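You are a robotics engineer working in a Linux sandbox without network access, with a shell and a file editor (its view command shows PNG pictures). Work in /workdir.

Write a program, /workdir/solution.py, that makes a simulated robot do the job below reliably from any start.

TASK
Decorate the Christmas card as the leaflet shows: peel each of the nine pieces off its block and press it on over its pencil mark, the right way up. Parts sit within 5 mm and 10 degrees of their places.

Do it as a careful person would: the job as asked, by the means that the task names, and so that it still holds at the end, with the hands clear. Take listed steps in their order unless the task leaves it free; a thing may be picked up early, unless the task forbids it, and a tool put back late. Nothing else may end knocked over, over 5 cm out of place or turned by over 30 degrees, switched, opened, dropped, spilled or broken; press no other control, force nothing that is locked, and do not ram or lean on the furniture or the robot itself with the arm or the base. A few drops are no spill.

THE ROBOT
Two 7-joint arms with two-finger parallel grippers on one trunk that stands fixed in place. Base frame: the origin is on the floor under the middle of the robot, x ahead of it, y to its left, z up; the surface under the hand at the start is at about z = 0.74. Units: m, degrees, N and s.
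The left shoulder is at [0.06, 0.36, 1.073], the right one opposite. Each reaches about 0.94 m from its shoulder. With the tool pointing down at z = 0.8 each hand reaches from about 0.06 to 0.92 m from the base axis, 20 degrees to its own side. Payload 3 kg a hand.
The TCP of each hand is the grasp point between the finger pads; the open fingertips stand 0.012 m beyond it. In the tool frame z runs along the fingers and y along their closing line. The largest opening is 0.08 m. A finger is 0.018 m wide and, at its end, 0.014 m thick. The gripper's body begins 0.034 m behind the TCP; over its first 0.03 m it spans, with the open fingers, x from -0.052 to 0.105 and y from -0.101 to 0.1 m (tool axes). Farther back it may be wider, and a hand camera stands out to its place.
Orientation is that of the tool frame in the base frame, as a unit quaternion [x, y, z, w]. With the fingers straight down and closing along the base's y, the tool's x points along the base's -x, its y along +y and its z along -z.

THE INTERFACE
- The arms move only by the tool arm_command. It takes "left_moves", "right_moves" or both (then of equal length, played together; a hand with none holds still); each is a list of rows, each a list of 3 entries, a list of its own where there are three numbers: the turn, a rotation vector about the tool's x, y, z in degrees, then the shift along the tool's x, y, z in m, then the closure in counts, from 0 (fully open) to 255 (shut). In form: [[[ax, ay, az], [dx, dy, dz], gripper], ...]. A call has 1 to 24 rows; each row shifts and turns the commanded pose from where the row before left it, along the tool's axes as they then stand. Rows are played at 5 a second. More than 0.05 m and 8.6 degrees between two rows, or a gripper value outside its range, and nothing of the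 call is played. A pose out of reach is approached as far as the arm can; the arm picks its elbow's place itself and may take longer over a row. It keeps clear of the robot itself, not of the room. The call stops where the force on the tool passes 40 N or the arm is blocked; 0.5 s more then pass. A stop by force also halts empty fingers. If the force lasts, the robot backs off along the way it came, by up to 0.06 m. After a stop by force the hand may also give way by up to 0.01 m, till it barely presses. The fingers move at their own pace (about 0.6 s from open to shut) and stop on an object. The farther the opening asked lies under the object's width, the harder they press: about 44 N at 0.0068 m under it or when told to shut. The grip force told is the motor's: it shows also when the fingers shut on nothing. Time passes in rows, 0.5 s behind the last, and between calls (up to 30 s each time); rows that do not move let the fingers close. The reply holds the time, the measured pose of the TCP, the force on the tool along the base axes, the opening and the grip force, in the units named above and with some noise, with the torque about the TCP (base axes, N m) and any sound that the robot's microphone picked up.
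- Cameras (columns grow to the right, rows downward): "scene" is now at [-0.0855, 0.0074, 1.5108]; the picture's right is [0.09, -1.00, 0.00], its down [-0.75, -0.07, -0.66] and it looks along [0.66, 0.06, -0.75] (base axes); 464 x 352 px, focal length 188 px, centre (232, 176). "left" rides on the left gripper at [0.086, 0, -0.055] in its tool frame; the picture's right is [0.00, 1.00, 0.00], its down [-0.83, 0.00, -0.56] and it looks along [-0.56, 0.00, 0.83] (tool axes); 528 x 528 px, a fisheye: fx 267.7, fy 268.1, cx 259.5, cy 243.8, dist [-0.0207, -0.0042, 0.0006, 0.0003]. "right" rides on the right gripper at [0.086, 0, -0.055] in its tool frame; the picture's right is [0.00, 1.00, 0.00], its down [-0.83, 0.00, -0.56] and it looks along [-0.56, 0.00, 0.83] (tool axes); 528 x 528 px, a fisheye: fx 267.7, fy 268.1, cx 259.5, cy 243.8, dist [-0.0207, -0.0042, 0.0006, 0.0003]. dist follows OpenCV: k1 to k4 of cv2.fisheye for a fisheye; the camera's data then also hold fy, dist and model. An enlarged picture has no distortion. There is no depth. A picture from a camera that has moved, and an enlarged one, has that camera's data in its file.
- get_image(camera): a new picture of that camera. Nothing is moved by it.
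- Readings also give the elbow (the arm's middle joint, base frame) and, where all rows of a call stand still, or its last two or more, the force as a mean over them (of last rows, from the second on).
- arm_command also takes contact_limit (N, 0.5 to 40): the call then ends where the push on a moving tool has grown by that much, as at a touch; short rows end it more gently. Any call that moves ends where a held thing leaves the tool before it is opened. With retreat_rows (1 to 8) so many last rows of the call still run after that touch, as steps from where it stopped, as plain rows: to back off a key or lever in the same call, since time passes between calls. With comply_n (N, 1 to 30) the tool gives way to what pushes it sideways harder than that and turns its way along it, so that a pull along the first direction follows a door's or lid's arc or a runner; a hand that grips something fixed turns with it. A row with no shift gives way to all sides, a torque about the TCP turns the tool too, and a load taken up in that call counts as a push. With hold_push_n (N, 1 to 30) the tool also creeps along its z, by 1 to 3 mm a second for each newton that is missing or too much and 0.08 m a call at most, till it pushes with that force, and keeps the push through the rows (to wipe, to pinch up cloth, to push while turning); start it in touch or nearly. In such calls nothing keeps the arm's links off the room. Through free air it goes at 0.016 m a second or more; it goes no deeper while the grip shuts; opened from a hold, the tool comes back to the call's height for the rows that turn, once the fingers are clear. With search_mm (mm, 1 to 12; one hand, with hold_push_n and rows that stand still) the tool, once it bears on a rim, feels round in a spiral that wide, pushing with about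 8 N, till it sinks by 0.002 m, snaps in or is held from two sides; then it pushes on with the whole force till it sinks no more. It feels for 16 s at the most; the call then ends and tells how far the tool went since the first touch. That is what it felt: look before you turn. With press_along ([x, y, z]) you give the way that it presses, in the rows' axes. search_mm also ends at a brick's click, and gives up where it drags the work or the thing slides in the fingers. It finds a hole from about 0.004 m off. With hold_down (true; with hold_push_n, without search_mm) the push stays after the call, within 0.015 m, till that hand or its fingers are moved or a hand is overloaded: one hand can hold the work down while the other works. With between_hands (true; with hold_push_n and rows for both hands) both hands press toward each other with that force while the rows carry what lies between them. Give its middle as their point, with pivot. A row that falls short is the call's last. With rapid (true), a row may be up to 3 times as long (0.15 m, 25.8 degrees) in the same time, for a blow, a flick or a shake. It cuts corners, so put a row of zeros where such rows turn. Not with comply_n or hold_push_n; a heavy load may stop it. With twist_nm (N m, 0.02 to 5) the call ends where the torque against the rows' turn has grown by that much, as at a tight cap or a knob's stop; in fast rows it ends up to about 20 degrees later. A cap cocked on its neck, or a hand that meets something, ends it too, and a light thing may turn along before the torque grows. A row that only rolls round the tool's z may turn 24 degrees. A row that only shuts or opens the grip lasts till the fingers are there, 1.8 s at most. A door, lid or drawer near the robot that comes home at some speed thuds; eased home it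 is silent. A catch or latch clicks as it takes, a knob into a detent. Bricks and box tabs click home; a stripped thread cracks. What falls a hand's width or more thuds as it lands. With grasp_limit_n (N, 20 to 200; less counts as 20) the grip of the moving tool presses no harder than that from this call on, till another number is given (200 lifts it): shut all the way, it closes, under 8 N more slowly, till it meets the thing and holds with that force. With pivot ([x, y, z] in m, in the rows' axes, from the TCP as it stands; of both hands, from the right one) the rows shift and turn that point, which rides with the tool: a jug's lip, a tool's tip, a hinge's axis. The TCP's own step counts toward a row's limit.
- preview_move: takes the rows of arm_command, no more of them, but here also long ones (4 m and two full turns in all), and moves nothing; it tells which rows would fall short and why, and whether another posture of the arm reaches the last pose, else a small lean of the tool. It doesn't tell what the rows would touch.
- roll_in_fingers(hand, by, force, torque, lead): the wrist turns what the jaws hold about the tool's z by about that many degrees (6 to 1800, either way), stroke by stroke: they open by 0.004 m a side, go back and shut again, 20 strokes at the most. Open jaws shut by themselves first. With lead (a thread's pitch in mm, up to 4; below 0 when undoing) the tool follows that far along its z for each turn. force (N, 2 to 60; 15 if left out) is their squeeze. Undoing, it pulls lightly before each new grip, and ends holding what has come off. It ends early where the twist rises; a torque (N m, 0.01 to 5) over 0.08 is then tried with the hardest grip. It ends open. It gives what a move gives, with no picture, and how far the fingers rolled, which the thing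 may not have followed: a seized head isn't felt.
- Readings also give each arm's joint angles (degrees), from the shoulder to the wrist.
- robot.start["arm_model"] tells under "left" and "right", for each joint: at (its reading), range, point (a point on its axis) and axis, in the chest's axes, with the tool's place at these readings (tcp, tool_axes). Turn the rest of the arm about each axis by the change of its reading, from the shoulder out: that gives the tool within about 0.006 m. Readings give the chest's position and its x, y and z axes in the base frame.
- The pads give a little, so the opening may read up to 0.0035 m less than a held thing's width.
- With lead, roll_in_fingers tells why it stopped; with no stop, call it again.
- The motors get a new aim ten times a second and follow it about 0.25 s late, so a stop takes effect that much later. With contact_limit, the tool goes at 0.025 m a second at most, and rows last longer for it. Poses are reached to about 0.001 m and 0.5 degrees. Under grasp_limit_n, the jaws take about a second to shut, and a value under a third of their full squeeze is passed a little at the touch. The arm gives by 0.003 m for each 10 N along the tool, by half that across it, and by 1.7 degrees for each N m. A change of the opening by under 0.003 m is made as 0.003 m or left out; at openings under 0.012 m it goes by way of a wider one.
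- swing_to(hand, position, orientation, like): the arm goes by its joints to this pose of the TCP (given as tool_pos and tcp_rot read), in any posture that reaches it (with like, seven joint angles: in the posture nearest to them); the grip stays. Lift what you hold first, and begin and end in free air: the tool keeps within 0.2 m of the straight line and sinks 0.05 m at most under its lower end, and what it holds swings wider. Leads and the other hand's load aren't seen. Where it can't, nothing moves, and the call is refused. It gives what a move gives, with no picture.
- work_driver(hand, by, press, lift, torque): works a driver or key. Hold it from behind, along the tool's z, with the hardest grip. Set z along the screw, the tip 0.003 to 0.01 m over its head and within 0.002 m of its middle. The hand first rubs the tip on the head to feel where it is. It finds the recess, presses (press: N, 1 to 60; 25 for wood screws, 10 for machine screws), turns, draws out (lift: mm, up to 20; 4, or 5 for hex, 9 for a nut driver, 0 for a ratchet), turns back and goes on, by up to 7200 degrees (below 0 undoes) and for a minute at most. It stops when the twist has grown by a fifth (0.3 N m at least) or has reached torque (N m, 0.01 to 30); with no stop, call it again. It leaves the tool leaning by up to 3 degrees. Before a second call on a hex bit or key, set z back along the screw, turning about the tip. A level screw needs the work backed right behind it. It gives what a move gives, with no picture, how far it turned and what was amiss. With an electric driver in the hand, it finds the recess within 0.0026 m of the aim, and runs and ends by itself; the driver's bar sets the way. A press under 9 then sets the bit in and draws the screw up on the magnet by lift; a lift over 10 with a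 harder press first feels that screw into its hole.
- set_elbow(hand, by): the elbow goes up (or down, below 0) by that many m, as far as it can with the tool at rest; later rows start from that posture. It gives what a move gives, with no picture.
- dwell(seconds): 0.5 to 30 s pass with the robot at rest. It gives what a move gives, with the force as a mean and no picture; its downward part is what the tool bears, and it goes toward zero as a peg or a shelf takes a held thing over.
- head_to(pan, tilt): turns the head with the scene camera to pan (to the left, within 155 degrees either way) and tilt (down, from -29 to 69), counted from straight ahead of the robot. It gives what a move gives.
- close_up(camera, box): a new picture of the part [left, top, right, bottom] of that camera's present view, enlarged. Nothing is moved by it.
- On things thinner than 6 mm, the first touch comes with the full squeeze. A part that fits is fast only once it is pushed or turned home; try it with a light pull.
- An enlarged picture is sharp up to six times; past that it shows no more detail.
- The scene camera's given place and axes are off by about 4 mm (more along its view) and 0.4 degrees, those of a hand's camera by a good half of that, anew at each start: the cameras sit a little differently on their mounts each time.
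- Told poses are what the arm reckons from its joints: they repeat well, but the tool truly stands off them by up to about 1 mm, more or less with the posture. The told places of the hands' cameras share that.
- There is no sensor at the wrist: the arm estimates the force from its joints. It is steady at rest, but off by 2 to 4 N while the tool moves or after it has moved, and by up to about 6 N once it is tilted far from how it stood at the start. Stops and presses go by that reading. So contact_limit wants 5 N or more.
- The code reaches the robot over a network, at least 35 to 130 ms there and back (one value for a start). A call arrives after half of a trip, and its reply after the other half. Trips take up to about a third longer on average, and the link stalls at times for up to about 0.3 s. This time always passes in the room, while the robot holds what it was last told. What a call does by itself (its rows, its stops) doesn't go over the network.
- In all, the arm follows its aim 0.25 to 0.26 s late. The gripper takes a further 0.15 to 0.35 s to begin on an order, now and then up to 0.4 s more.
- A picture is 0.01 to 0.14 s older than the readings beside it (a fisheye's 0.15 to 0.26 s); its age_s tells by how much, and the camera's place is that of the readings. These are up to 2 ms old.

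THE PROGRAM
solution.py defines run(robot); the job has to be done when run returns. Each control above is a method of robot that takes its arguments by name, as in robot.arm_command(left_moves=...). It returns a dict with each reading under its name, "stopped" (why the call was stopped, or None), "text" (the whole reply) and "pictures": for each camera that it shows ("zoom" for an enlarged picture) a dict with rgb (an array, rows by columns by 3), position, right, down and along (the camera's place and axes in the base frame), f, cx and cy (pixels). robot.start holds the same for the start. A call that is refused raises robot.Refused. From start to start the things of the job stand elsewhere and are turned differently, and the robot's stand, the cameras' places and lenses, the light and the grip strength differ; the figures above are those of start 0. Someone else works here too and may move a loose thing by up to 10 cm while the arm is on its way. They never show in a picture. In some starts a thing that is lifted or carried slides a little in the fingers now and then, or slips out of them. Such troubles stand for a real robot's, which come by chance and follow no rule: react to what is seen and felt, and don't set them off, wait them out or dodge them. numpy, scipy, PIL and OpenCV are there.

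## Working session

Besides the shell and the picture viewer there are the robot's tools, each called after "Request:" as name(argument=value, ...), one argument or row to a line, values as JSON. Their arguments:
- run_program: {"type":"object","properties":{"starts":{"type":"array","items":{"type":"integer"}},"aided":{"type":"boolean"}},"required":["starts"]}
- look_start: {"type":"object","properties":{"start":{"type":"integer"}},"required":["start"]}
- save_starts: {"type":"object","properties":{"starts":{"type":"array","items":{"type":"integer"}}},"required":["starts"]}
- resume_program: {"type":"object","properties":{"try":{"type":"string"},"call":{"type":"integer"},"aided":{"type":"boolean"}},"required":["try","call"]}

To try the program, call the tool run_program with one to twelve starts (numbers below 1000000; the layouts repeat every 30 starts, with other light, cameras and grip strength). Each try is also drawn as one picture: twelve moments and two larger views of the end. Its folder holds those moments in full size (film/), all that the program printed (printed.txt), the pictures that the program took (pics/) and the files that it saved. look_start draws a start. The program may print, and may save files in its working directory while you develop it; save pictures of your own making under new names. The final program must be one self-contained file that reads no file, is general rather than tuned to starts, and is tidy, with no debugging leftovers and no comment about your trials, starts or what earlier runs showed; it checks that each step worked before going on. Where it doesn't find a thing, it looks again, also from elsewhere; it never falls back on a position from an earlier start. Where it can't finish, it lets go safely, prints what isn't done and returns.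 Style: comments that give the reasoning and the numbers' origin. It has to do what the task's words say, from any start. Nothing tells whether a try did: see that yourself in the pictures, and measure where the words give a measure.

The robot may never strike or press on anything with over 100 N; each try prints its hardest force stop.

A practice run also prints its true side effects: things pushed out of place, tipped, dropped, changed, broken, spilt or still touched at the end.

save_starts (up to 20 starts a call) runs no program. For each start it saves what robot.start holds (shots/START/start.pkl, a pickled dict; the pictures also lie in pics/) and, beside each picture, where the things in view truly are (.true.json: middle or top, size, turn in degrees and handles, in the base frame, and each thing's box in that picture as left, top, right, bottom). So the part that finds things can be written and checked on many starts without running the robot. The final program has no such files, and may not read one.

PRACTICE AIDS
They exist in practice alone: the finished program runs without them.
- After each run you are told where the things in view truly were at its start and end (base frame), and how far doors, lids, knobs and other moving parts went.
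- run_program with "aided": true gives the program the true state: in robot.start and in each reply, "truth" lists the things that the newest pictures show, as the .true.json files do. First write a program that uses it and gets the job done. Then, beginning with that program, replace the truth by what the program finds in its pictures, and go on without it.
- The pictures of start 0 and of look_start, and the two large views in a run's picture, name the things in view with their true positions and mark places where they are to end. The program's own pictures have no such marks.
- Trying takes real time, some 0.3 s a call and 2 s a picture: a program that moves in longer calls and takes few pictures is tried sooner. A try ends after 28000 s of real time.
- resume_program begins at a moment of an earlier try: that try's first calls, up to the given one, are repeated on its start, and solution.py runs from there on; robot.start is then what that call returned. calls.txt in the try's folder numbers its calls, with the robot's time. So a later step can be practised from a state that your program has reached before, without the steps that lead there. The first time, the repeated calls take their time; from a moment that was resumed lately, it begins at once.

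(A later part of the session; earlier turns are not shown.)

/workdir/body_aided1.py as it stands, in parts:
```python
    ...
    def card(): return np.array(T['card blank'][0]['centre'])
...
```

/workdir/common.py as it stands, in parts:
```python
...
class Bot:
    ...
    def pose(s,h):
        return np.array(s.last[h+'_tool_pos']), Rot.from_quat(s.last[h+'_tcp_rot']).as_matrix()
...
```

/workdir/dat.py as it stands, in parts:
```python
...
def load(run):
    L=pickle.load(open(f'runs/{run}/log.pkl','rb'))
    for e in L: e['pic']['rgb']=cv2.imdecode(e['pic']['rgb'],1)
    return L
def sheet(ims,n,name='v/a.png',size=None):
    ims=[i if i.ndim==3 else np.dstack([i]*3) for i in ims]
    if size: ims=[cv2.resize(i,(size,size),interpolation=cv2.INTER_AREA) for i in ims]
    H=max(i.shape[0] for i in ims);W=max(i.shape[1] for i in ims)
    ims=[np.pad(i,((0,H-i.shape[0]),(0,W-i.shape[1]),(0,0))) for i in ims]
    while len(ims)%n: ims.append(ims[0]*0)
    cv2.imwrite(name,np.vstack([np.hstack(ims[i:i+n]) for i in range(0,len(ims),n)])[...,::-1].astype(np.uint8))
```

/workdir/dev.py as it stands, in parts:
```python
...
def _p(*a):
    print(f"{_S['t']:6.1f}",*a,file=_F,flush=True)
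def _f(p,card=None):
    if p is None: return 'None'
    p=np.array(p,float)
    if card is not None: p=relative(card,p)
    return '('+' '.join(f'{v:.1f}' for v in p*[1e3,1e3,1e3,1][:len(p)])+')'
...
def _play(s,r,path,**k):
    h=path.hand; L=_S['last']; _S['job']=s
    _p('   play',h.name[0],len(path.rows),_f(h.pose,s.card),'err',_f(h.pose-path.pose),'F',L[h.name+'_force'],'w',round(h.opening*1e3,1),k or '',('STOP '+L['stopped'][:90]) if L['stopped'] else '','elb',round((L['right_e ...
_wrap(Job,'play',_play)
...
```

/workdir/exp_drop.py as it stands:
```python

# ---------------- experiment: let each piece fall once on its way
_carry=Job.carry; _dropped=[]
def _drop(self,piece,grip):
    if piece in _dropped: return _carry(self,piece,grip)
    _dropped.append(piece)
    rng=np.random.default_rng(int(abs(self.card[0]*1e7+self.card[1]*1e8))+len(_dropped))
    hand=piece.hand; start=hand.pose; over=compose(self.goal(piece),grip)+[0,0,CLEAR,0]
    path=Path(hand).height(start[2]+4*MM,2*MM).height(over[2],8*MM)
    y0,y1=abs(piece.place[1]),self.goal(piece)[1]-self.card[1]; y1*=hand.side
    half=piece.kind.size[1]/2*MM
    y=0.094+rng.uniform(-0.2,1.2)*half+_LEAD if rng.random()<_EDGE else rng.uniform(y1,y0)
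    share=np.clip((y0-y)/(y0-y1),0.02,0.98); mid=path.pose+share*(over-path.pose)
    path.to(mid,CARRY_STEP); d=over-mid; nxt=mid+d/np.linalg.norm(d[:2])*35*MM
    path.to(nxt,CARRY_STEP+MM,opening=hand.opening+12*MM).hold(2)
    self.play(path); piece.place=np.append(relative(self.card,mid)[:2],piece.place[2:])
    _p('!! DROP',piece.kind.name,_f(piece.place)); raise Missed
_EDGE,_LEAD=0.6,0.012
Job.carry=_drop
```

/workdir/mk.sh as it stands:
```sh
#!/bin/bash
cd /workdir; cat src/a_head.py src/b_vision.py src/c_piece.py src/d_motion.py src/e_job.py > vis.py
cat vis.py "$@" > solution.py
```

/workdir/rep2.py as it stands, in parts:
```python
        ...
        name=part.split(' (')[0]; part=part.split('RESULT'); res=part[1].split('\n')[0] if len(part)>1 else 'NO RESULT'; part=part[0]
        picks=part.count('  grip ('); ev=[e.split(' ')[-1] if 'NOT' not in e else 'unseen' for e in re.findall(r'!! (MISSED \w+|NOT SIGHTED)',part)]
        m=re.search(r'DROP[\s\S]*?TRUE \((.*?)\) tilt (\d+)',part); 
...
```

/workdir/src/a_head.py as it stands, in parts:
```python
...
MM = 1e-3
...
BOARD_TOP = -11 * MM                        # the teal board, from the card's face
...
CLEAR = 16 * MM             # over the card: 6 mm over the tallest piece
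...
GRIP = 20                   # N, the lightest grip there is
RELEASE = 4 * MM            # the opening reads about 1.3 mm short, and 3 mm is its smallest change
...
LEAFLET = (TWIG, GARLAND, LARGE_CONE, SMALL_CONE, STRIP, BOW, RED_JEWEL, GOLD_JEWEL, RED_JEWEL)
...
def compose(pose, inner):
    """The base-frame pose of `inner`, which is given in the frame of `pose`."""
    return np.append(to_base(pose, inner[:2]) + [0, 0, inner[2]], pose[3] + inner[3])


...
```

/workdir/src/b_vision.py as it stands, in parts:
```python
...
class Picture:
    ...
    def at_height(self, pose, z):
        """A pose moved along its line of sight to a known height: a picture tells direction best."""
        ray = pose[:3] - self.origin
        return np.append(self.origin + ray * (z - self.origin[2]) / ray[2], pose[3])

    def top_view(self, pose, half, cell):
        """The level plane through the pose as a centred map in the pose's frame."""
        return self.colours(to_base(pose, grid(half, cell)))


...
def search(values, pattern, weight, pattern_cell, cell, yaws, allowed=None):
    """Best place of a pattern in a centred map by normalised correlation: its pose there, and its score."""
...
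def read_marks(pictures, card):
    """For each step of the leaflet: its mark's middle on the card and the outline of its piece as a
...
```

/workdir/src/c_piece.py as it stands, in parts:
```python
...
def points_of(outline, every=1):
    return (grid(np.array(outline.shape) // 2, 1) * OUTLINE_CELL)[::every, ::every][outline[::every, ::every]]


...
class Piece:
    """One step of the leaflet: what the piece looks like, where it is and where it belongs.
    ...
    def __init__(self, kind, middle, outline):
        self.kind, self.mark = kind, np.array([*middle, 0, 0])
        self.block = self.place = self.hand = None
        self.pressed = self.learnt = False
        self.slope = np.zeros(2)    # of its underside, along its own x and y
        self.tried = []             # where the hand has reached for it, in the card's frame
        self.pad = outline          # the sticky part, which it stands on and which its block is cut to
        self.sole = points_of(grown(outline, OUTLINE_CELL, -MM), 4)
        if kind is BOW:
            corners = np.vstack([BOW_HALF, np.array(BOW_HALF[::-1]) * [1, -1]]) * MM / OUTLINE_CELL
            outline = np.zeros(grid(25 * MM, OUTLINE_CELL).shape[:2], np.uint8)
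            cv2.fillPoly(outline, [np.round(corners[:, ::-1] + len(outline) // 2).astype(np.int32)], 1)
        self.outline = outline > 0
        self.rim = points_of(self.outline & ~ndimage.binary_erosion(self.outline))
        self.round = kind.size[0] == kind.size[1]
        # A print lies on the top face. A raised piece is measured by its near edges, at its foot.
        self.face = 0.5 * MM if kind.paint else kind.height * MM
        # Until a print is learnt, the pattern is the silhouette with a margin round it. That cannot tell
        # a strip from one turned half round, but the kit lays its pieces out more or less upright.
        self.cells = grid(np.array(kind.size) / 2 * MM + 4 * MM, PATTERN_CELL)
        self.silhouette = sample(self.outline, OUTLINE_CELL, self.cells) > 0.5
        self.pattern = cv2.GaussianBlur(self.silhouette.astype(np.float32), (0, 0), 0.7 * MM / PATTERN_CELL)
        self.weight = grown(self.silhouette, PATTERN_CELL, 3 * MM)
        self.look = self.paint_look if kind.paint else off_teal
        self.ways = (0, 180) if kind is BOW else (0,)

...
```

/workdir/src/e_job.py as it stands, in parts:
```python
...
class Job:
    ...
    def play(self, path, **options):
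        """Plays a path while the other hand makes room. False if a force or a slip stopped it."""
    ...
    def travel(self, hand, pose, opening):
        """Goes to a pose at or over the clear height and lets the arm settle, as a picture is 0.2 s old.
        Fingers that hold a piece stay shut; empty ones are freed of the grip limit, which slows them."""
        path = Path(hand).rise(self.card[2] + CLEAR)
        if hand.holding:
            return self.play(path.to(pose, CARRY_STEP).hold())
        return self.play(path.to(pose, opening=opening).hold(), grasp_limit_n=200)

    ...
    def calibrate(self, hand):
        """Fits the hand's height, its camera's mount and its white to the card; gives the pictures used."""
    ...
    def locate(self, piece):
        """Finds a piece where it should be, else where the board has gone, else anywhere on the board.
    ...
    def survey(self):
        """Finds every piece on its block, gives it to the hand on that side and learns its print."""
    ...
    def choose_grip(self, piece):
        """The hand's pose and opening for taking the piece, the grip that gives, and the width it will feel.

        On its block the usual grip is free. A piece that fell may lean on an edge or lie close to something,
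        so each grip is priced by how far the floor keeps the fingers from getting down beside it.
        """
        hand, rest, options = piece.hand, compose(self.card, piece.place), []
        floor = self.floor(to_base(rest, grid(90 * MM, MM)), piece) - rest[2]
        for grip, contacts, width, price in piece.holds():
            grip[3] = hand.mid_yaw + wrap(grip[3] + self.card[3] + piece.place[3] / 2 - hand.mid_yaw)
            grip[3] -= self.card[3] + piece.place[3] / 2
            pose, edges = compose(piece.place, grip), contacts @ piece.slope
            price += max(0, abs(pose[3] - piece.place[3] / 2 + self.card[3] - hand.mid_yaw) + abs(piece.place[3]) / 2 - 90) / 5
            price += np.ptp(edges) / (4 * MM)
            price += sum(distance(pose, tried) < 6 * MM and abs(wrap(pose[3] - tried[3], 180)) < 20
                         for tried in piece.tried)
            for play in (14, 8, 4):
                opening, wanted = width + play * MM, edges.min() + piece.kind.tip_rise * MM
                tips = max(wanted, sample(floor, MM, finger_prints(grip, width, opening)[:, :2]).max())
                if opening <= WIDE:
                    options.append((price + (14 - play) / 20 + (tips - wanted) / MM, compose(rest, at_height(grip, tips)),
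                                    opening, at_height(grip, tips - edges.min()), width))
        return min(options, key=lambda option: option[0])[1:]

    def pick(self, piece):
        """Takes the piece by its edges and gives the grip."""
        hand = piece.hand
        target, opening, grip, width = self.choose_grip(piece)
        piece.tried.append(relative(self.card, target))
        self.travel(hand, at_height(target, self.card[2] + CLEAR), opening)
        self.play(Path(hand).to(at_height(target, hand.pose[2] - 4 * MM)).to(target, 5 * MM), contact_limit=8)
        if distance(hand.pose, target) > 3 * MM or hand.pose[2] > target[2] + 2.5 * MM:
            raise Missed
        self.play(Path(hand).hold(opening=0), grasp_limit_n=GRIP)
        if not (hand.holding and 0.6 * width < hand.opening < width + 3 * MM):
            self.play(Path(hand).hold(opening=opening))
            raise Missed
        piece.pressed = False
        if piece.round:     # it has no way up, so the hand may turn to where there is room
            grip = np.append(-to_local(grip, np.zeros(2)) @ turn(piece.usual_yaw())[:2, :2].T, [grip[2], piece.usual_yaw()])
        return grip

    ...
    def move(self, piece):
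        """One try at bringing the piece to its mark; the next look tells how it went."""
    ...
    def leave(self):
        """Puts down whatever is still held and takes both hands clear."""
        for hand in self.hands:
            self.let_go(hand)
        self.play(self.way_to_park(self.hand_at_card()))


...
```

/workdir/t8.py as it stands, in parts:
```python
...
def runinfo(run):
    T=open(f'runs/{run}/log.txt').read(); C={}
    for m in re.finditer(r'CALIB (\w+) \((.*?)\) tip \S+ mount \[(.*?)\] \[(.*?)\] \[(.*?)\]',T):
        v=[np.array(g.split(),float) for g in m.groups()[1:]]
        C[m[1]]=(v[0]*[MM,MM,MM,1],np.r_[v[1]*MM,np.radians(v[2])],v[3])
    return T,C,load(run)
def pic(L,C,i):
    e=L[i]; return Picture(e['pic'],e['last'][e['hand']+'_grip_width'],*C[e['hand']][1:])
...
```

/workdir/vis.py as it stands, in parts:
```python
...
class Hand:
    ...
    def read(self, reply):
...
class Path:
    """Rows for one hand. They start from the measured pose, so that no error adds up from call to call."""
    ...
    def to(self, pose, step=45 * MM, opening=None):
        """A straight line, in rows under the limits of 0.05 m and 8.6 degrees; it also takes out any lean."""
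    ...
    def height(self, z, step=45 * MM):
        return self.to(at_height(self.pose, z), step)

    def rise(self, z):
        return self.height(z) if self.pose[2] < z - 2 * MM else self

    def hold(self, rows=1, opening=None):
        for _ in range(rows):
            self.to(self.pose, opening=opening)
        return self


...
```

```bash
cd /workdir; show(){ awk -v n="$2" -v k="${3:-1}" '$0 ~ "==  "n {c++} c==k {print} c==k && /RESULT/ {exit}' runs/$1/log.txt | sed -e "s/{'grasp_limit_n': \(.*\)}/G\1/; s/{'contact_limit': .}//; s/STOP stopped in row.*hand): the \(.\{12\}\).*elb/STOP \1/; s/ elb .*//; s/err ([^)]*)//" | cut -c1-170; }; declare -f show > sh.sh; grep CALIB runs/031_start27/log.txt; show 031_start27 "fir twig" | head -32 | tail -24; show 031_start27 "holly garland" | head -40 | tail -31
```

```text
  16.2 CALIB right (610.5 -39.8 762.7 -0.2) tip 11.0 mount [0.5 1.3 1. ] [-0.37  0.18 -0.  ] [1.06 1.02 0.92]
  31.7 CALIB left (610.1 -40.2 762.7 0.0) tip 10.7 mount [ 1.  -0.6 -1.5] [-0.14 -0.05 -0.07] [1.04 1.02 0.94]
  74.1 !! DROP fir twig (25.0 137.2 -2.0 0.0)
  75.8    play l 3 (85.3 137.8 63.1 -0.0)  F [-0.3, 0.5, -2.2] w 79.9 G200 
  75.8   find fir twig #18 10 15 -> (25.7 140.4 -0.8 -10.6) 0.23 0.08s TRUE (29.9 106.1 -14.7 3.0) tilt 22
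  75.8   find fir twig #18 60 90 -> (30.5 106.6 -6.5 2.6) 0.98 0.44s TRUE (29.9 106.1 -14.7 3.0) tilt 22
  75.8   find fir twig #18 60 90 -> (20.6 90.9 -10.7 -170.5) 0.41 0.44s TRUE (29.9 106.1 -14.7 3.0) tilt 22
  75.8   find fir twig #18 60 90 -> (30.5 106.6 -6.7 2.6) 0.98 0.42s TRUE (29.9 106.1 -14.7 3.0) tilt 22
  75.8   find fir twig #18 60 90 -> (34.8 91.4 -12.5 -171.7) 0.44 0.42s TRUE (29.9 106.1 -14.7 3.0) tilt 22
  75.8   find fir twig #18 60 90 -> (30.6 106.5 -6.9 2.7) 0.98 0.44s TRUE (29.9 106.1 -14.7 3.0) tilt 22
  75.8   find fir twig #18 60 90 -> (34.6 91.0 -14.1 -172.1) 0.44 0.44s TRUE (29.9 106.1 -14.7 3.0) tilt 22
  75.8  grip (-32.4 -9.6 4.3 -120.0) at (-1.3 95.4 -2.0 -117.3) open 51.7 width 37.7 slope [ -2. -20.] 0.12s
  82.6    play l 16 (-1.5 95.9 15.9 -117.8)  F [0.8, 1.0, -1.3] w 52.1 G200 
  84.0    play l 4 (-1.5 95.3 -2.0 -117.1)  F [0.2, 1.0, 0.1] w 52.1  
  85.3    play l 1 (-1.8 95.5 -2.0 -116.8)  F [0.6, 0.8, 0.1] w 32.4 G20 
  86.6    play l 1 (-1.8 95.4 -1.9 -116.8)  F [0.5, 1.0, 0.2] w 51.4  
  86.6 !! MISSED pick fir twig (30.5 106.5 -6.8 2.7)
  90.7    play l 17 (90.7 105.8 62.8 -0.0)  F [-1.6, 1.0, -0.8] w 79.9 G200 
  90.7   find fir twig #19 10 15 -> (31.7 109.4 -11.1 -3.1) 0.98 0.07s TRUE (31.9 110.1 -12.7 -3.0) tilt 0
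  90.7  grip (-32.3 9.6 0.5 -60.0) at (-0.0 120.8 -10.5 -63.1) open 41.3 width 37.3 slope [-0. -0.] 0.11s
  93.4    play l 9 (0.2 120.9 15.2 -63.2)  F [2.4, -0.5, -1.4] w 41.0 G200 
  95.5    play l 6 (-0.2 120.8 -7.5 -63.1)  F [0.5, 0.5, -0.1] w 41.0  STOP force on the -0.33 
  95.5 !! MISSED pick fir twig (31.7 109.4 -11.0 -3.1)
  98.1    play l 10 (91.3 110.3 63.4 -0.0)  F [-0.5, 0.7, -2.0] w 79.9 G200 
  98.1   find fir twig #20 10 15 -> (32.0 109.5 -11.1 -3.0) 0.98 0.06s TRUE (31.9 110.1 -12.7 -3.0) tilt 0
  98.1  grip (-32.3 9.6 0.5 -60.0) at (0.2 120.9 -10.5 -63.0) open 41.3 width 37.3 slope [-0. -0.] 0.11s
 173.7    play r 4 (-93.8 -125.0 63.7 89.8)  F [-0.4, 1.1, -0.1] w 79.9 G200 
 173.7   find holly garland #30 10 15 -> (-93.5 -184.9 -2.1 -0.1) 0.99 0.06s TRUE (-94.2 -184.8 -3.7 -0.0) tilt 0
 173.7  grip (0.0 0.0 0.5 90.0) at (-93.5 -184.9 -1.5 89.9) open 37.0 width 23.0 slope [-0. -0.] 0.11s
 175.7    play r 3 (-94.1 -184.7 16.0 89.9)  F [0.4, 1.3, -0.6] w 37.4 G200 
 177.1    play r 4 (-93.0 -185.1 -1.3 89.9)  F [-1.2, 0.9, -0.1] w 37.4  
 178.4    play r 1 (-93.1 -185.2 -1.4 89.9)  F [-0.3, 0.9, 0.0] w 23.5 G20 
 179.8    play r 1 (-93.1 -185.1 -1.3 89.9)  F [-0.2, 1.1, -0.7] w 37.2  
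 179.8 !! MISSED pick holly garland (-93.5 -184.9 -2.0 -0.1)
 181.7    play r 4 (-93.9 -124.8 62.8 90.1)  F [-0.3, 0.7, -0.1] w 79.7 G200 
 181.7   find holly garland #31 10 15 -> (-92.7 -184.6 -2.0 1.9) 0.99 0.06s TRUE (-93.2 -183.8 -3.7 2.0) tilt 0
 181.7  grip (0.0 8.0 0.5 90.0) at (-93.0 -176.6 -1.5 91.9) open 37.0 width 23.0 slope [-0. -0.] 0.11s
 183.7    play r 3 (-92.8 -177.1 16.3 91.7)  F [0.7, 1.0, -0.8] w 37.2 G200 
 185.2    play r 4 (-92.7 -177.1 -2.2 92.2)  F [0.1, 1.0, 0.0] w 37.2  
 186.5    play r 1 (-92.7 -176.9 -2.1 92.2)  F [0.3, 0.5, -0.5] w 23.3 G20 
 187.8    play r 1 (-92.9 -176.8 -2.1 92.2)  F [0.3, 1.2, 0.1] w 37.0  
 187.8 !! MISSED pick holly garland (-92.7 -184.6 -2.0 1.9)
 189.4    play r 4 (-92.5 -123.7 63.5 89.9)  F [0.0, 0.9, 0.1] w 79.7 G200 
 189.4   find holly garland #32 10 15 -> (-91.9 -184.6 -2.1 0.8) 0.99 0.06s TRUE (-92.2 -183.8 -3.7 1.0) tilt 0
 189.4  grip (-0.0 -8.0 0.5 90.0) at (-91.8 -192.7 -1.5 90.8) open 37.0 width 23.0 slope [-0. -0.] 0.11s
 191.4    play r 3 (-92.7 -193.5 15.8 90.6)  F [-0.3, 1.4, -0.8] w 37.4 G200 
 193.0    play r 4 (-91.1 -192.3 -1.1 90.6)  F [-0.2, 1.4, -0.3] w 37.4  
 194.3    play r 1 (-91.6 -192.1 -1.0 91.1)  F [-0.2, 0.3, -0.1] w 23.3 G20 
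 195.6    play r 1 (-91.3 -192.2 -0.9 91.1)  F [-0.2, 0.9, -0.6] w 37.0  
 195.6 !! MISSED pick holly garland (-91.9 -184.7 -2.0 0.8)
 197.6    play r 4 (-91.9 -125.1 62.6 89.8)  F [-1.0, 1.0, -0.5] w 79.9 G200 
 197.6   find holly garland #33 10 15 -> (-91.2 -184.7 -2.3 0.5) 0.99 0.06s TRUE (-92.2 -183.8 -3.7 1.0) tilt 0
 197.6  grip (0.0 14.0 0.5 90.0) at (-91.3 -170.8 -1.5 90.5) open 37.0 width 23.0 slope [-0. -0.] 0.11s
 199.6    play r 3 (-91.2 -170.1 15.6 90.5)  F [-0.1, 1.6, 0.8] w 37.0 G200 
 201.0    play r 4 (-91.7 -171.5 -1.4 90.5)  F [0.7, 1.1, 0.5] w 37.0  
 202.3    play r 1 (-91.7 -170.9 -1.4 90.6)  F [0.2, 0.9, 0.0] w 22.8 G20 
 204.9    play r 9 (-84.9 -114.6 16.5 90.6)  F [-1.1, 0.9, 0.2] w 34.6  
```

```bash
cd /workdir; python - <<'E'
import glob,re,pickle,numpy as np
W={}
for d in sorted(glob.glob('runs/03[01]_start*')):
    L=pickle.load(open(d+'/log.pkl','rb'))
    f=[e['last'][e['hand']+'_finger_force'] for e in L if e['last'][e['hand']+'_grip_width']<0.07]
    print(d[5:],min(f),max(f),end=' | ')
    T=open(d+'/log.txt').read()
    for part in T.split('==  ')[1:]:
        m=re.search(r'width (\S+)[\s\S]*? w (\S+) \{.grasp_limit_n.: 20\}',part)
        W.setdefault(part.split(' (')[0],[]).append((float(m[1]),float(m[2])))
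print()
for k,v in W.items(): print(k,np.median(v,0),np.min(v,0),np.max(v,0))
E
grep -m3 -n -i "grip" runs/031_start27/calls.txt | cut -c1-200; . ./sh.sh; show 031_start31 "fir twig" | grep -v 'find.*60 90' | head -40 | tail -30
```

```text
030_start15 16.8 18.4 | 030_start16 15.9 18.5 | 030_start17 17.0 19.6 | 030_start18 17.1 19.9 | 030_start19 17.7 20.0 | 030_start20 15.3 16.5 | 030_start21 17.6 21.0 | 030_start22 17.2 21.0 | 030_start23 17.1 18.2 | 030_start24 16.5 20.3 | 030_start25 17.2 20.7 | 030_start26 17.7 19.4 | 031_start27 16.8 20.7 | 031_start28 18.4 21.7 | 031_start29 16.5 17.6 | 031_start31 15.4 16.9 | 031_start32 18.0 19.9 | 031_start33 21.6 22.3 | 
fir twig [26.5 26.8] [26.3 26.6] [26.8 27.1]
holly garland [23.2 22.9] [22.8 22.7] [23.5 23.5]
large pine cone [52.5 52.4] [52.  52.1] [53.  52.9]
small pine cone [26.  25.8] [25.5 25.6] [26.  26.3]
greeting strip [61.  61.2] [60.5 61. ] [61.5 61.4]
ribbon bow [40.  39.1] [40.  38.9] [40.  39.5]
red jewel [11.  10.8] [11.   1.7] [11.5 11. ]
gold jewel [11.   10.75] [11.  10.4] [11.5 10.9]
  71.5   find fir twig #18 10 15 -> (23.6 137.1 -0.9 -4.5) 0.29 0.08s TRUE (28.4 117.3 -12.5 4.6) tilt 16
  71.5  grip (4.5 1.8 1.8 45.0) at (33.2 119.0 -2.0 48.1) open 61.4 width 47.4 slope [ 8. 12.] 0.11s
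  76.4    play l 7 (33.6 118.6 16.1 48.3)  F [-0.7, 1.0, 1.0] w 62.1 G200 
  77.7    play l 4 (32.9 119.2 -1.6 48.2)  F [-0.7, 0.1, 0.4] w 62.1  
  79.0    play l 1 (32.7 121.8 -1.3 47.9)  F [-2.4, 4.4, 2.9] w 33.6 G20 
  80.6    play l 11 (33.2 119.3 24.0 48.2)  F [-0.2, 1.0, -1.6] w 12.2  STOP held thing l -0.39 
  80.6 !! MISSED carry fir twig (28.7 117.0 -4.0 3.1)
  82.5    play l 7 (88.1 117.9 62.9 0.5)  F [-0.8, 0.4, -0.1] w 79.8 G200 
  82.5   find fir twig #19 10 15 -> (29.8 113.1 -2.0 16.0) 0.26 0.10s TRUE (40.4 120.5 -11.5 27.6) tilt 15
  82.5  grip (17.6 0.5 0.5 15.0) at (55.8 128.0 1.9 41.3) open 40.3 width 26.3 slope [11. 10.] 0.11s
  87.4    play l 6 (56.8 127.4 16.1 41.3)  F [0.2, 0.2, -0.3] w 39.7 G200 
  88.8    play l 4 (55.3 127.8 1.9 41.2)  F [-0.9, 0.1, 1.0] w 39.7  
  90.2    play l 1 (54.6 130.0 2.0 41.0)  F [-3.7, 3.0, 1.1] w 27.3 G20 
  92.0    play l 11 (55.1 128.4 34.5 41.5)  F [-0.4, -0.2, -0.7] w 8.4  STOP held thing l -0.39 
  92.0 !! MISSED carry fir twig (40.3 119.8 -1.5 26.3)
  93.8    play l 6 (100.1 120.8 62.9 0.7)  F [-1.0, 1.2, -0.3] w 80.0 G200 
  93.8   find fir twig #20 10 15 -> (38.6 117.8 -2.6 32.3) 0.7 0.10s TRUE (49.4 124.6 -11.5 34.6) tilt 17
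  93.8  grip (-9.2 0.2 0.5 15.0) at (41.8 119.7 -1.2 47.6) open 43.2 width 29.2 slope [14.  8.] 0.12s
  98.8    play l 7 (42.2 119.2 16.1 47.4)  F [0.0, -0.6, 0.5] w 42.9 G200 
 100.2    play l 4 (41.5 119.8 -1.2 47.8)  F [-0.3, 0.3, 1.1] w 42.9  
 101.4    play l 1 (41.3 120.5 -0.7 47.7)  F [-1.9, 3.1, 0.2] w 27.8 G20 
 102.9    play l 13 (41.7 119.2 21.4 47.6)  F [-1.0, -1.1, 0.2] w 19.7  STOP held thing l -0.39 
 102.9 !! MISSED carry fir twig (49.6 124.5 0.5 32.6)
 104.9    play l 7 (109.6 125.1 62.6 0.8)  F [-1.5, 0.6, 0.0] w 79.8 G200 
 104.9   find fir twig #21 10 15 -> (43.7 121.4 0.6 44.6) 0.99 0.08s TRUE (43.4 121.5 -0.5 44.6) tilt 4
 104.9  grip (-5.0 0.0 0.5 -0.0) at (40.0 117.9 0.8 44.6) open 40.5 width 26.5 slope [4. 1.] 0.12s
 107.1    play l 7 (39.9 117.9 16.3 44.6)  F [0.5, 0.0, 0.8] w 40.6 G200 
 108.5    play l 4 (40.0 117.7 0.8 44.4)  F [-1.3, 0.3, -0.6] w 40.6  
 109.7    play l 1 (40.1 117.9 0.6 44.4)  F [-0.5, 0.7, 1.1] w 26.7 G20 
 112.9    play l 13 (24.7 40.5 22.1 2.2)  F [-1.5, 0.1, 1.1] w 26.7  
```

```bash
cd /workdir; . ./sh.sh; show 031_start28 "small pine cone" | grep -E 'grip \(|G20 |STOP|MISSED' | head -30; grep -h "unseen\|NOT SIGHTED" -B1 runs/031_start28/log.txt | head -4 | cut -c1-150; python - <<'E'
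from t8 import *
T,C,L=runinfo('031_start28')
i=int(re.findall(r'#(\d+)',T[:T.index('NOT SIGHTED')])[-1])
p=pic(L,C,i); card=C['right'][0]
rgb,seen=p.top_view(compose(card,[0.04,-0.11,-0.008,0]),0.05,0.2*MM); sheet([np.clip(rgb*1.3,0,255)[::-1,::-1]],1)
E
```

```text
 208.0  grip (0.0 0.0 0.5 0.0) at (-29.8 145.1 -1.5 25.2) open 40.0 width 26.0 slope [-0. -0.] 0.10s
 212.3    play l 1 (-29.5 144.6 -1.2 25.2)  F [0.6, -1.1, 0.4] w 25.7 G20 
 216.4  grip (0.0 0.0 3.5 -0.0) at (50.1 12.8 3.5 2.9) open 40.0 width 26.0 slope [-0. -0.] 0.10s
 220.8    play l 1 (49.8 12.8 3.5 2.8)  F [-0.7, 0.1, -1.5] w 27.5 G20 
 222.0 !! MISSED pick small pine cone (50.1 12.8 0.0 2.9)
 223.3  grip (0.4 0.6 3.5 -30.0) at (50.4 13.0 3.5 -26.9) open 42.1 width 28.1 slope [-0. -0.] 0.10s
 227.4    play l 1 (50.6 12.9 3.9 -26.7)  F [0.5, -1.7, -1.2] w 26.4 G20 
 228.7 !! MISSED pick small pine cone (50.1 12.4 0.0 3.1)
 230.4  grip (0.4 -0.4 3.5 45.0) at (50.3 11.5 3.5 47.8) open 44.2 width 30.2 slope [-0. -0.] 0.10s
 235.1    play l 1 (50.8 11.8 4.2 48.0)  F [0.8, 0.3, -0.5] w 27.5 G20 
 236.3 !! MISSED pick small pine cone (49.8 11.9 0.0 2.8)
 238.5  grip (0.1 -0.0 3.5 -105.0) at (49.9 11.8 3.5 -102.1) open 48.0 width 34.0 slope [-0. -0.] 0.10s
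 244.4    play l 1 (49.5 11.3 3.6 -102.2)  F [0.5, 0.3, -0.4] w 30.4 G20 
 245.7 !! MISSED pick small pine cone (49.8 11.9 0.0 2.9)
 249.2  grip (0.1 0.0 3.5 -75.0) at (49.8 11.9 3.5 -72.0) open 47.9 width 33.9 slope [-0. -0.] 0.10s
 253.4    play l 3 (50.4 11.0 3.3 -72.1)  F [0.3, 0.0, 0.7] w 48.0  STOP force on the -0.37 
 254.7    play l 1 (50.1 11.5 3.7 -71.9)  F [0.4, 0.9, -0.6] w 28.2 G20 
 256.0 !! MISSED pick small pine cone (49.8 11.9 0.0 3.0)
 258.7  grip (0.0 0.0 3.5 0.0) at (49.9 11.8 3.5 2.9) open 40.0 width 26.0 slope [-0. -0.] 0.10s
 262.7    play l 1 (50.2 11.5 4.0 3.2)  F [0.8, 0.6, 0.2] w 24.0 G20 
 263.9 !! MISSED pick small pine cone (49.9 11.8 0.0 2.9)
 265.4  grip (8.0 0.0 3.5 0.0) at (57.6 12.4 3.5 3.1) open 40.0 width 26.0 slope [-0. -0.] 0.10s
 269.3    play l 1 (57.5 12.8 3.2 3.1)  F [1.2, -1.6, -0.3] w 24.0 G20 
 270.6 !! MISSED pick small pine cone (49.6 11.9 0.0 3.1)
 271.9  grip (-8.0 0.0 3.5 0.0) at (41.7 12.9 3.5 3.6) open 38.5 width 24.5 slope [-0. -0.] 0.10s
 276.1    play l 1 (42.1 13.1 3.8 3.4)  F [0.7, 0.1, -0.7] w 22.9 G20 
 277.3 !! MISSED pick small pine cone (49.7 13.4 0.0 3.6)
 278.7  grip (11.0 -8.8 0.5 -45.0) at (61.3 5.3 0.5 -41.3) open 30.7 width 26.7 slope [-0. -0.] 0.10s
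 283.5    play l 1 (61.1 5.7 0.2 -41.3)  F [0.8, -0.2, 0.2] w 27.5 G20 
 285.4  true_grip (-1.2 0.8 0.0 -0.3)
 439.2   find gold jewel #75 60 90 -> (-28.5 -55.9 -11.0 0.0) 0.5 0.01s TRUE (-18.2 15.1 40.4 171.8) tilt 115
 439.2 !! NOT SIGHTED gold jewel
--
 445.5   find gold jewel #77 60 90 -> (-28.5 -55.9 -11.0 0.0) 0.5 0.01s TRUE (-15.9 17.6 43.4 53.1) tilt 104
```

View /workdir/v/a.png

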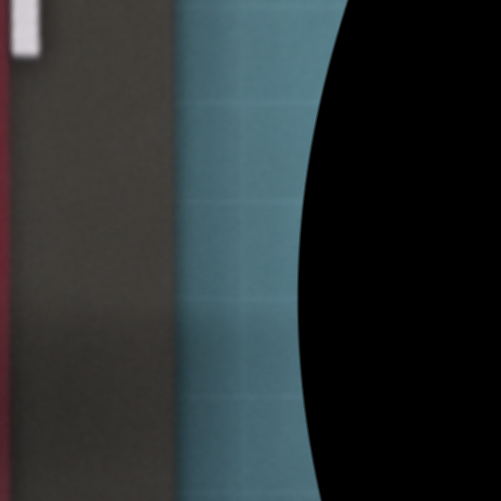

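```bash
cd /workdir; python - <<'E'
def sub(path,old,new):
    s=open(path).read(); assert s.count(old)==1,(path,old,s.count(old)); open(path,'w').write(s.replace(old,new))
J='src/e_job.py'; C='src/c_piece.py'
sub(J,"self.play(Path(hand).hold(opening=0), grasp_limit_n=GRIP)\n        if not (hand.holding and 0.6 * width < hand.opening < width + 3 * MM):","self.play(Path(hand).hold(2, opening=0), grasp_limit_n=GRIP)\n        if not 0.6 * width < hand.opening < width + 3 * MM:")
sub(J,"(tips - wanted) / MM,","((tips - wanted) / MM) ** 2,")
sub(C,"        self.rim = points_of(self.outline & ~ndimage.binary_erosion(self.outline))\n","""        # A finger is too wide for the notches of an outline, so the rim is its convex hull.
        hull = cv2.convexHull(cv2.findNonZero(self.outline.astype(np.uint8)))
        self.rim = points_of(cv2.polylines(np.zeros(outline.shape, np.uint8), [hull], True, 1) > 0)
""")
sub('dev.py',"'w',round(h.opening*1e3,1),","'w',round(h.opening*1e3,1),L[h.name+'_finger_force'],")
E
cat > exp_drag.py <<'E'


def _run(robot):
    job=Job(robot); hand=job.hands[1]
    pics=job.calibrate(hand); marks=read_marks(pics,job.card); job.calibrate(job.hands[0])
    job.pieces=[Piece(k,*m) for k,m in zip(LEAFLET,marks)]; job.survey()
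    def drag(piece,depth,d,dyaw=0):
        hand=piece.hand; job.locate(piece); p0=piece.place.copy()
        spot=compose(job.card,piece.place)+[0,0,piece.kind.height*MM,0]; spot[3]=hand.pose[3]
        job.travel(hand,at_height(spot,job.card[2]+CLEAR),0)
        job.play(Path(hand).to(spot+[0,0,4*MM,0],5*MM).height(spot[2]-depth*MM,3*MM).hold(2)); f0=hand.push
        job.play(Path(hand).to(hand.pose+[d[0]*MM,d[1]*MM,-depth*MM+spot[2]-hand.pose[2],dyaw],4*MM).hold(1)); f=_S['last'][hand.name+'_force']
        piece.place=piece.place+[d[0]*MM/2,d[1]*MM/2,0,0]; job.locate(piece)
        _p('DRAG',piece.kind.name,'depth',depth,d,dyaw,'F',f0,f,'from',_f(p0),'moved',_f(piece.place-p0) if piece.place is not None else None)
    for piece,spot in ((job.pieces[3],(-85,125)),(job.pieces[7],(0,-135))):
        hand=piece.hand; job.locate(piece); grip=job.pick(piece)
        t=compose(compose(job.card,[spot[0]*MM,spot[1]*MM,BOARD_TOP,0]),grip)
        job.play(Path(hand).height(hand.pose[2]+4*MM,2*MM).rise(job.card[2]+CLEAR).to(at_height(t,job.card[2]+CLEAR)).to(t+[0,0,2*MM,0],8*MM).hold(opening=hand.opening+RELEASE))
        piece.place=np.array([spot[0]*MM,spot[1]*MM,BOARD_TOP,0])
        drag(piece,1,(15,0)); drag(piece,2,(0,8*hand.side)); drag(piece,4,(-15,0),15)
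        job.locate(piece); job.move(piece)
        drag(piece,1,(-15,0)); drag(piece,2,(0,12)); drag(piece,4,(-15,0),15)
    job.leave()
E
./mk.sh dev.py exp_drag.py
```

```text
(no output)
```

Request:
run_program(
  starts=[3],
  aided=true,
)

```text
start 3: the program ran to its end; ended at 204 s after 157 calls; force stops 1, the hardest at 40 N; side effects: none; picture: runs/032_start3/film.png
truly, at the start (base frame, m): fir twig middle [0.54, 0.225, 0.761], turned -90.0 degrees; holly garland middle [0.415, -0.175, 0.761], turned -90.0 degrees; large pine cone middle [0.57, 0.155, 0.761], turned -110.0 degrees; small pine cone middle [0.48, 0.155, 0.761], turned -65.0 degrees; greeting strip middle [0.48, -0.175, 0.761], turned -84.0 degrees; wired ribbon bow middle [0.41, 0.19, 0.764], turned -100.0 degrees; red jewel middle [0.555, -0.175, 0.762], turned -90.0 degrees; gold jewel middle [0.555, -0.13, 0.762], turned -90.0 degrees; red jewel middle [0.555, -0.22, 0.762], turned -90.0 degrees; card blank middle [0.51, 0.01, 0.76], turned -90.0 degrees; leaflet middle [0.802, 0.017, 0.873], turned -93.0 degrees; teal project board middle [0.5, 0.01, 0.751], turned -90.0 degrees
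truly, at the end (base frame, m): fir twig middle [0.539, 0.223, 0.761], turned -90.0 degrees; holly garland middle [0.414, -0.177, 0.761], turned -90.0 degrees; large pine cone middle [0.569, 0.153, 0.761], turned -110.0 degrees; small pine cone middle [0.558, 0.004, 0.763], turned -82.0 degrees; greeting strip middle [0.479, -0.177, 0.761], turned -84.0 degrees; wired ribbon bow middle [0.409, 0.188, 0.764], turned -100.0 degrees; red jewel middle [0.554, -0.177, 0.762], turned -90.0 degrees; gold jewel middle [0.517, -0.029, 0.764], turned -75.0 degrees; red jewel middle [0.554, -0.222, 0.762], turned -90.0 degrees; card blank middle [0.509, 0.009, 0.76], turned -90.0 degrees; teal project board middle [0.499, 0.008, 0.751], turned -90.0 degrees; leaflet middle [0.802, 0.017, 0.873], turned -93.0 degrees; folded red t-shirt middle [0.495, 0.705, 0.771], turned -89.0 degrees; folded red t-shirt middle [0.505, 0.709, 0.75], turned -91.0 degrees
```

```bash
cd /workdir; grep -E 'DRAG|!!| grip \(|20\}' runs/032_start3/log.txt | cut -c1-200; cat runs/032_start3/printed.txt
```

```text
  66.2  grip (0.0 0.0 0.5 0.0) at (-30.3 146.1 -1.5 24.9) open 39.5 width 25.5 slope [-0. -0.] 0.15s
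  70.1    play l 2 (-30.7 145.8 -1.5 24.5) err (0.2 0.3 -0.1 -0.1) F [0.0, -1.4, -0.3] w 26.2 5.1 {'grasp_limit_n': 20}  elb -0.35 
  81.7 DRAG small pine cone depth 1 (15, 0) 0 F 4.6 [-0.8, 1.5, 2.1] from (-84.5 124.0 -11.0 2.1) moved (-0.1 0.1 0.0 0.0)
  89.5 DRAG small pine cone depth 2 (0, 8) 0 F 7.0 [-0.4, -7.5, 9.2] from (-84.5 124.0 -11.0 2.0) moved (0.2 2.3 0.0 0.1)
  97.0 DRAG small pine cone depth 4 (-15, 0) 15 F 11.7 [10.0, 0.6, 15.7] from (-84.3 126.1 -11.0 2.0) moved (-5.4 -0.7 0.0 4.7)
  98.0  grip (0.0 0.0 0.5 0.0) at (-89.5 125.7 -10.5 6.6) open 29.5 width 25.5 slope [-0. -0.] 0.14s
 103.1    play l 2 (-89.7 125.3 -11.2 6.5) err (0.1 0.2 0.0 0.0) F [1.6, -0.6, 0.1] w 25.9 19.2 {'grasp_limit_n': 20}  elb -0.35 ['stops so far: 1, the hardest at 40 N']
 117.3 DRAG small pine cone depth 1 (-15, 0) 0 F 3.6 [3.0, 1.1, 6.5] from (60.2 -3.0 0.0 -0.6) moved (-4.2 -1.0 0.0 -0.1)
 125.0 DRAG small pine cone depth 2 (0, 12) 0 F 5.5 [0.6, -5.3, 6.8] from (56.4 -4.0 0.0 -0.6) moved (-0.0 0.0 0.0 -0.2)
 132.6 DRAG small pine cone depth 4 (-15, 0) 15 F 9.3 [12.1, 0.4, 12.0] from (56.4 -4.0 0.0 -0.7) moved (-7.5 -1.0 0.0 8.0)
 135.7  grip (0.0 0.0 0.0 90.0) at (45.1 -141.5 -2.0 90.0) open 24.5 width 10.5 slope [-0. -0.] 0.09s
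 139.3    play r 2 (45.3 -141.1 -2.5 90.0) err (-0.2 0.1 0.1 0.1) F [-2.2, -0.8, 0.0] w 11.2 7.8 {'grasp_limit_n': 20}  elb -0.32 ['stops so far: 1, the hardest at 40 N']
 151.0 DRAG gold jewel depth 1 (15, 0) 0 F 5.0 [-6.0, 0.6, 7.9] from (-0.4 -136.1 -11.0 0.0) moved (3.2 0.5 0.0 0.0)
 158.8 DRAG gold jewel depth 2 (0, -8) 0 F 5.1 [-2.8, 5.0, 7.9] from (2.9 -135.5 -11.0 0.0) moved (0.2 -0.6 0.0 0.0)
 166.9 DRAG gold jewel depth 4 (-15, 0) 15 F 10.4 [4.5, 0.2, 16.2] from (3.1 -135.3 -11.0 0.0) moved (-7.3 -0.2 0.0 0.0)
 168.0  grip (0.0 0.0 0.0 90.0) at (-3.9 -135.4 -11.0 90.0) open 24.5 width 10.5 slope [-0. -0.] 0.11s
 173.4    play r 2 (-3.7 -135.5 -10.6 90.0) err (-0.2 -0.1 0.0 -0.1) F [-1.5, -1.1, 2.5] w 10.5 21.1 {'grasp_limit_n': 20}  elb -0.31 ['stops so far: 1, the hardest at 40 N']
 186.2 DRAG gold jewel depth 1 (-15, 0) 0 F 2.5 [0.7, -1.3, 3.4] from (29.6 -46.0 0.0 0.0) moved (-13.6 -0.3 0.0 0.0)
 193.8 DRAG gold jewel depth 2 (0, 12) 0 F 5.2 [-1.5, -8.8, 10.3] from (16.2 -46.2 0.0 0.0) moved (1.4 7.8 0.0 0.0)
 201.4 DRAG gold jewel depth 4 (-15, 0) 15 F 12.3 [4.2, -2.1, 14.2] from (17.6 -38.3 0.0 0.0) moved (-10.2 1.2 0.0 0.0)
```

```bash
cd /workdir; grep -n -m1 -B3 -A3 'stops so far' runs/032_start3/log.txt | cut -c1-260; grep -E '\| *$|' runs/032_start3/calls.txt | sed -n 52,56p | cut -c1-200
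```

```text
69-  75.3   find small pine cone #18 10 15 -> (-84.5 124.0 -11.3 2.1) 1.0 0.02s TRUE (-83.8 123.5 -8.2 2.3) tilt 0
70-  77.0    play l 3 (-83.9 125.2 15.7 0.2) err (0.7 1.1 -0.3 -0.3) F [0.2, 0.6, -0.7] w 0.0 30.7 {'grasp_limit_n': 200}  elb -0.35 
71-  79.2    play l 8 (-84.9 123.4 -7.4 0.7) err (-0.3 -0.7 1.1 0.1) F [0.6, -0.4, 4.6] w 0.0 31.1   elb -0.35 
72:  80.3    play l 5 (-78.8 123.7 -7.5 0.8) err (-8.9 0.3 1.0 0.1) F [-0.8, 1.5, 2.1] w 0.0 0.0  STOP stopped in row 4 (left hand): the force on the tool passed its limit at 40 N (the readings elb -0.35 ['stops so far: 1, the hardest at 40 N']
73-  81.7    play l 4 (-17.4 123.3 63.5 0.0) err (-0.3 -1.1 0.5 -0.3) F [0.5, 0.8, -1.2] w 79.8 0.0 {'grasp_limit_n': 200}  elb -0.35 ['stops so far: 1, the hardest at 40 N']
74-  81.7   find small pine cone #19 10 15 -> (-84.6 124.1 -11.1 2.1) 1.0 0.02s TRUE (-83.8 123.5 -8.2 2.3) tilt 0
75-  81.7 DRAG small pine cone depth 1 (15, 0) 0 F 4.6 [-0.8, 1.5, 2.1] from (-84.5 124.0 -11.0 2.1) moved (-0.1 0.1 0.0 0.0)
52 75.3 s get_image
53 77.0 s arm_command
54 79.2 s arm_command
55 80.3 s arm_command
56 81.7 s arm_command
```

```bash
cd /workdir; python - <<'E'
def sub(path,old,new):
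    s=open(path).read(); assert s.count(old)==1,(path,old,s.count(old)); open(path,'w').write(s.replace(old,new))
J='src/e_job.py'
sub(J,"""        self.play(Path(hand).hold(2, opening=0), grasp_limit_n=GRIP)
        if not 0.6 * width < hand.opening < width + 3 * MM:
""","""        for _ in range(3):      # a light squeeze takes a moment to build up
            self.play(Path(hand).hold(opening=0), grasp_limit_n=GRIP)
            if hand.holding:
                break
        if not 0.6 * width < hand.opening < width + 3 * MM:
""")
E
./mk.sh dev.py exp_drop.py
```

```text
(no output)
```

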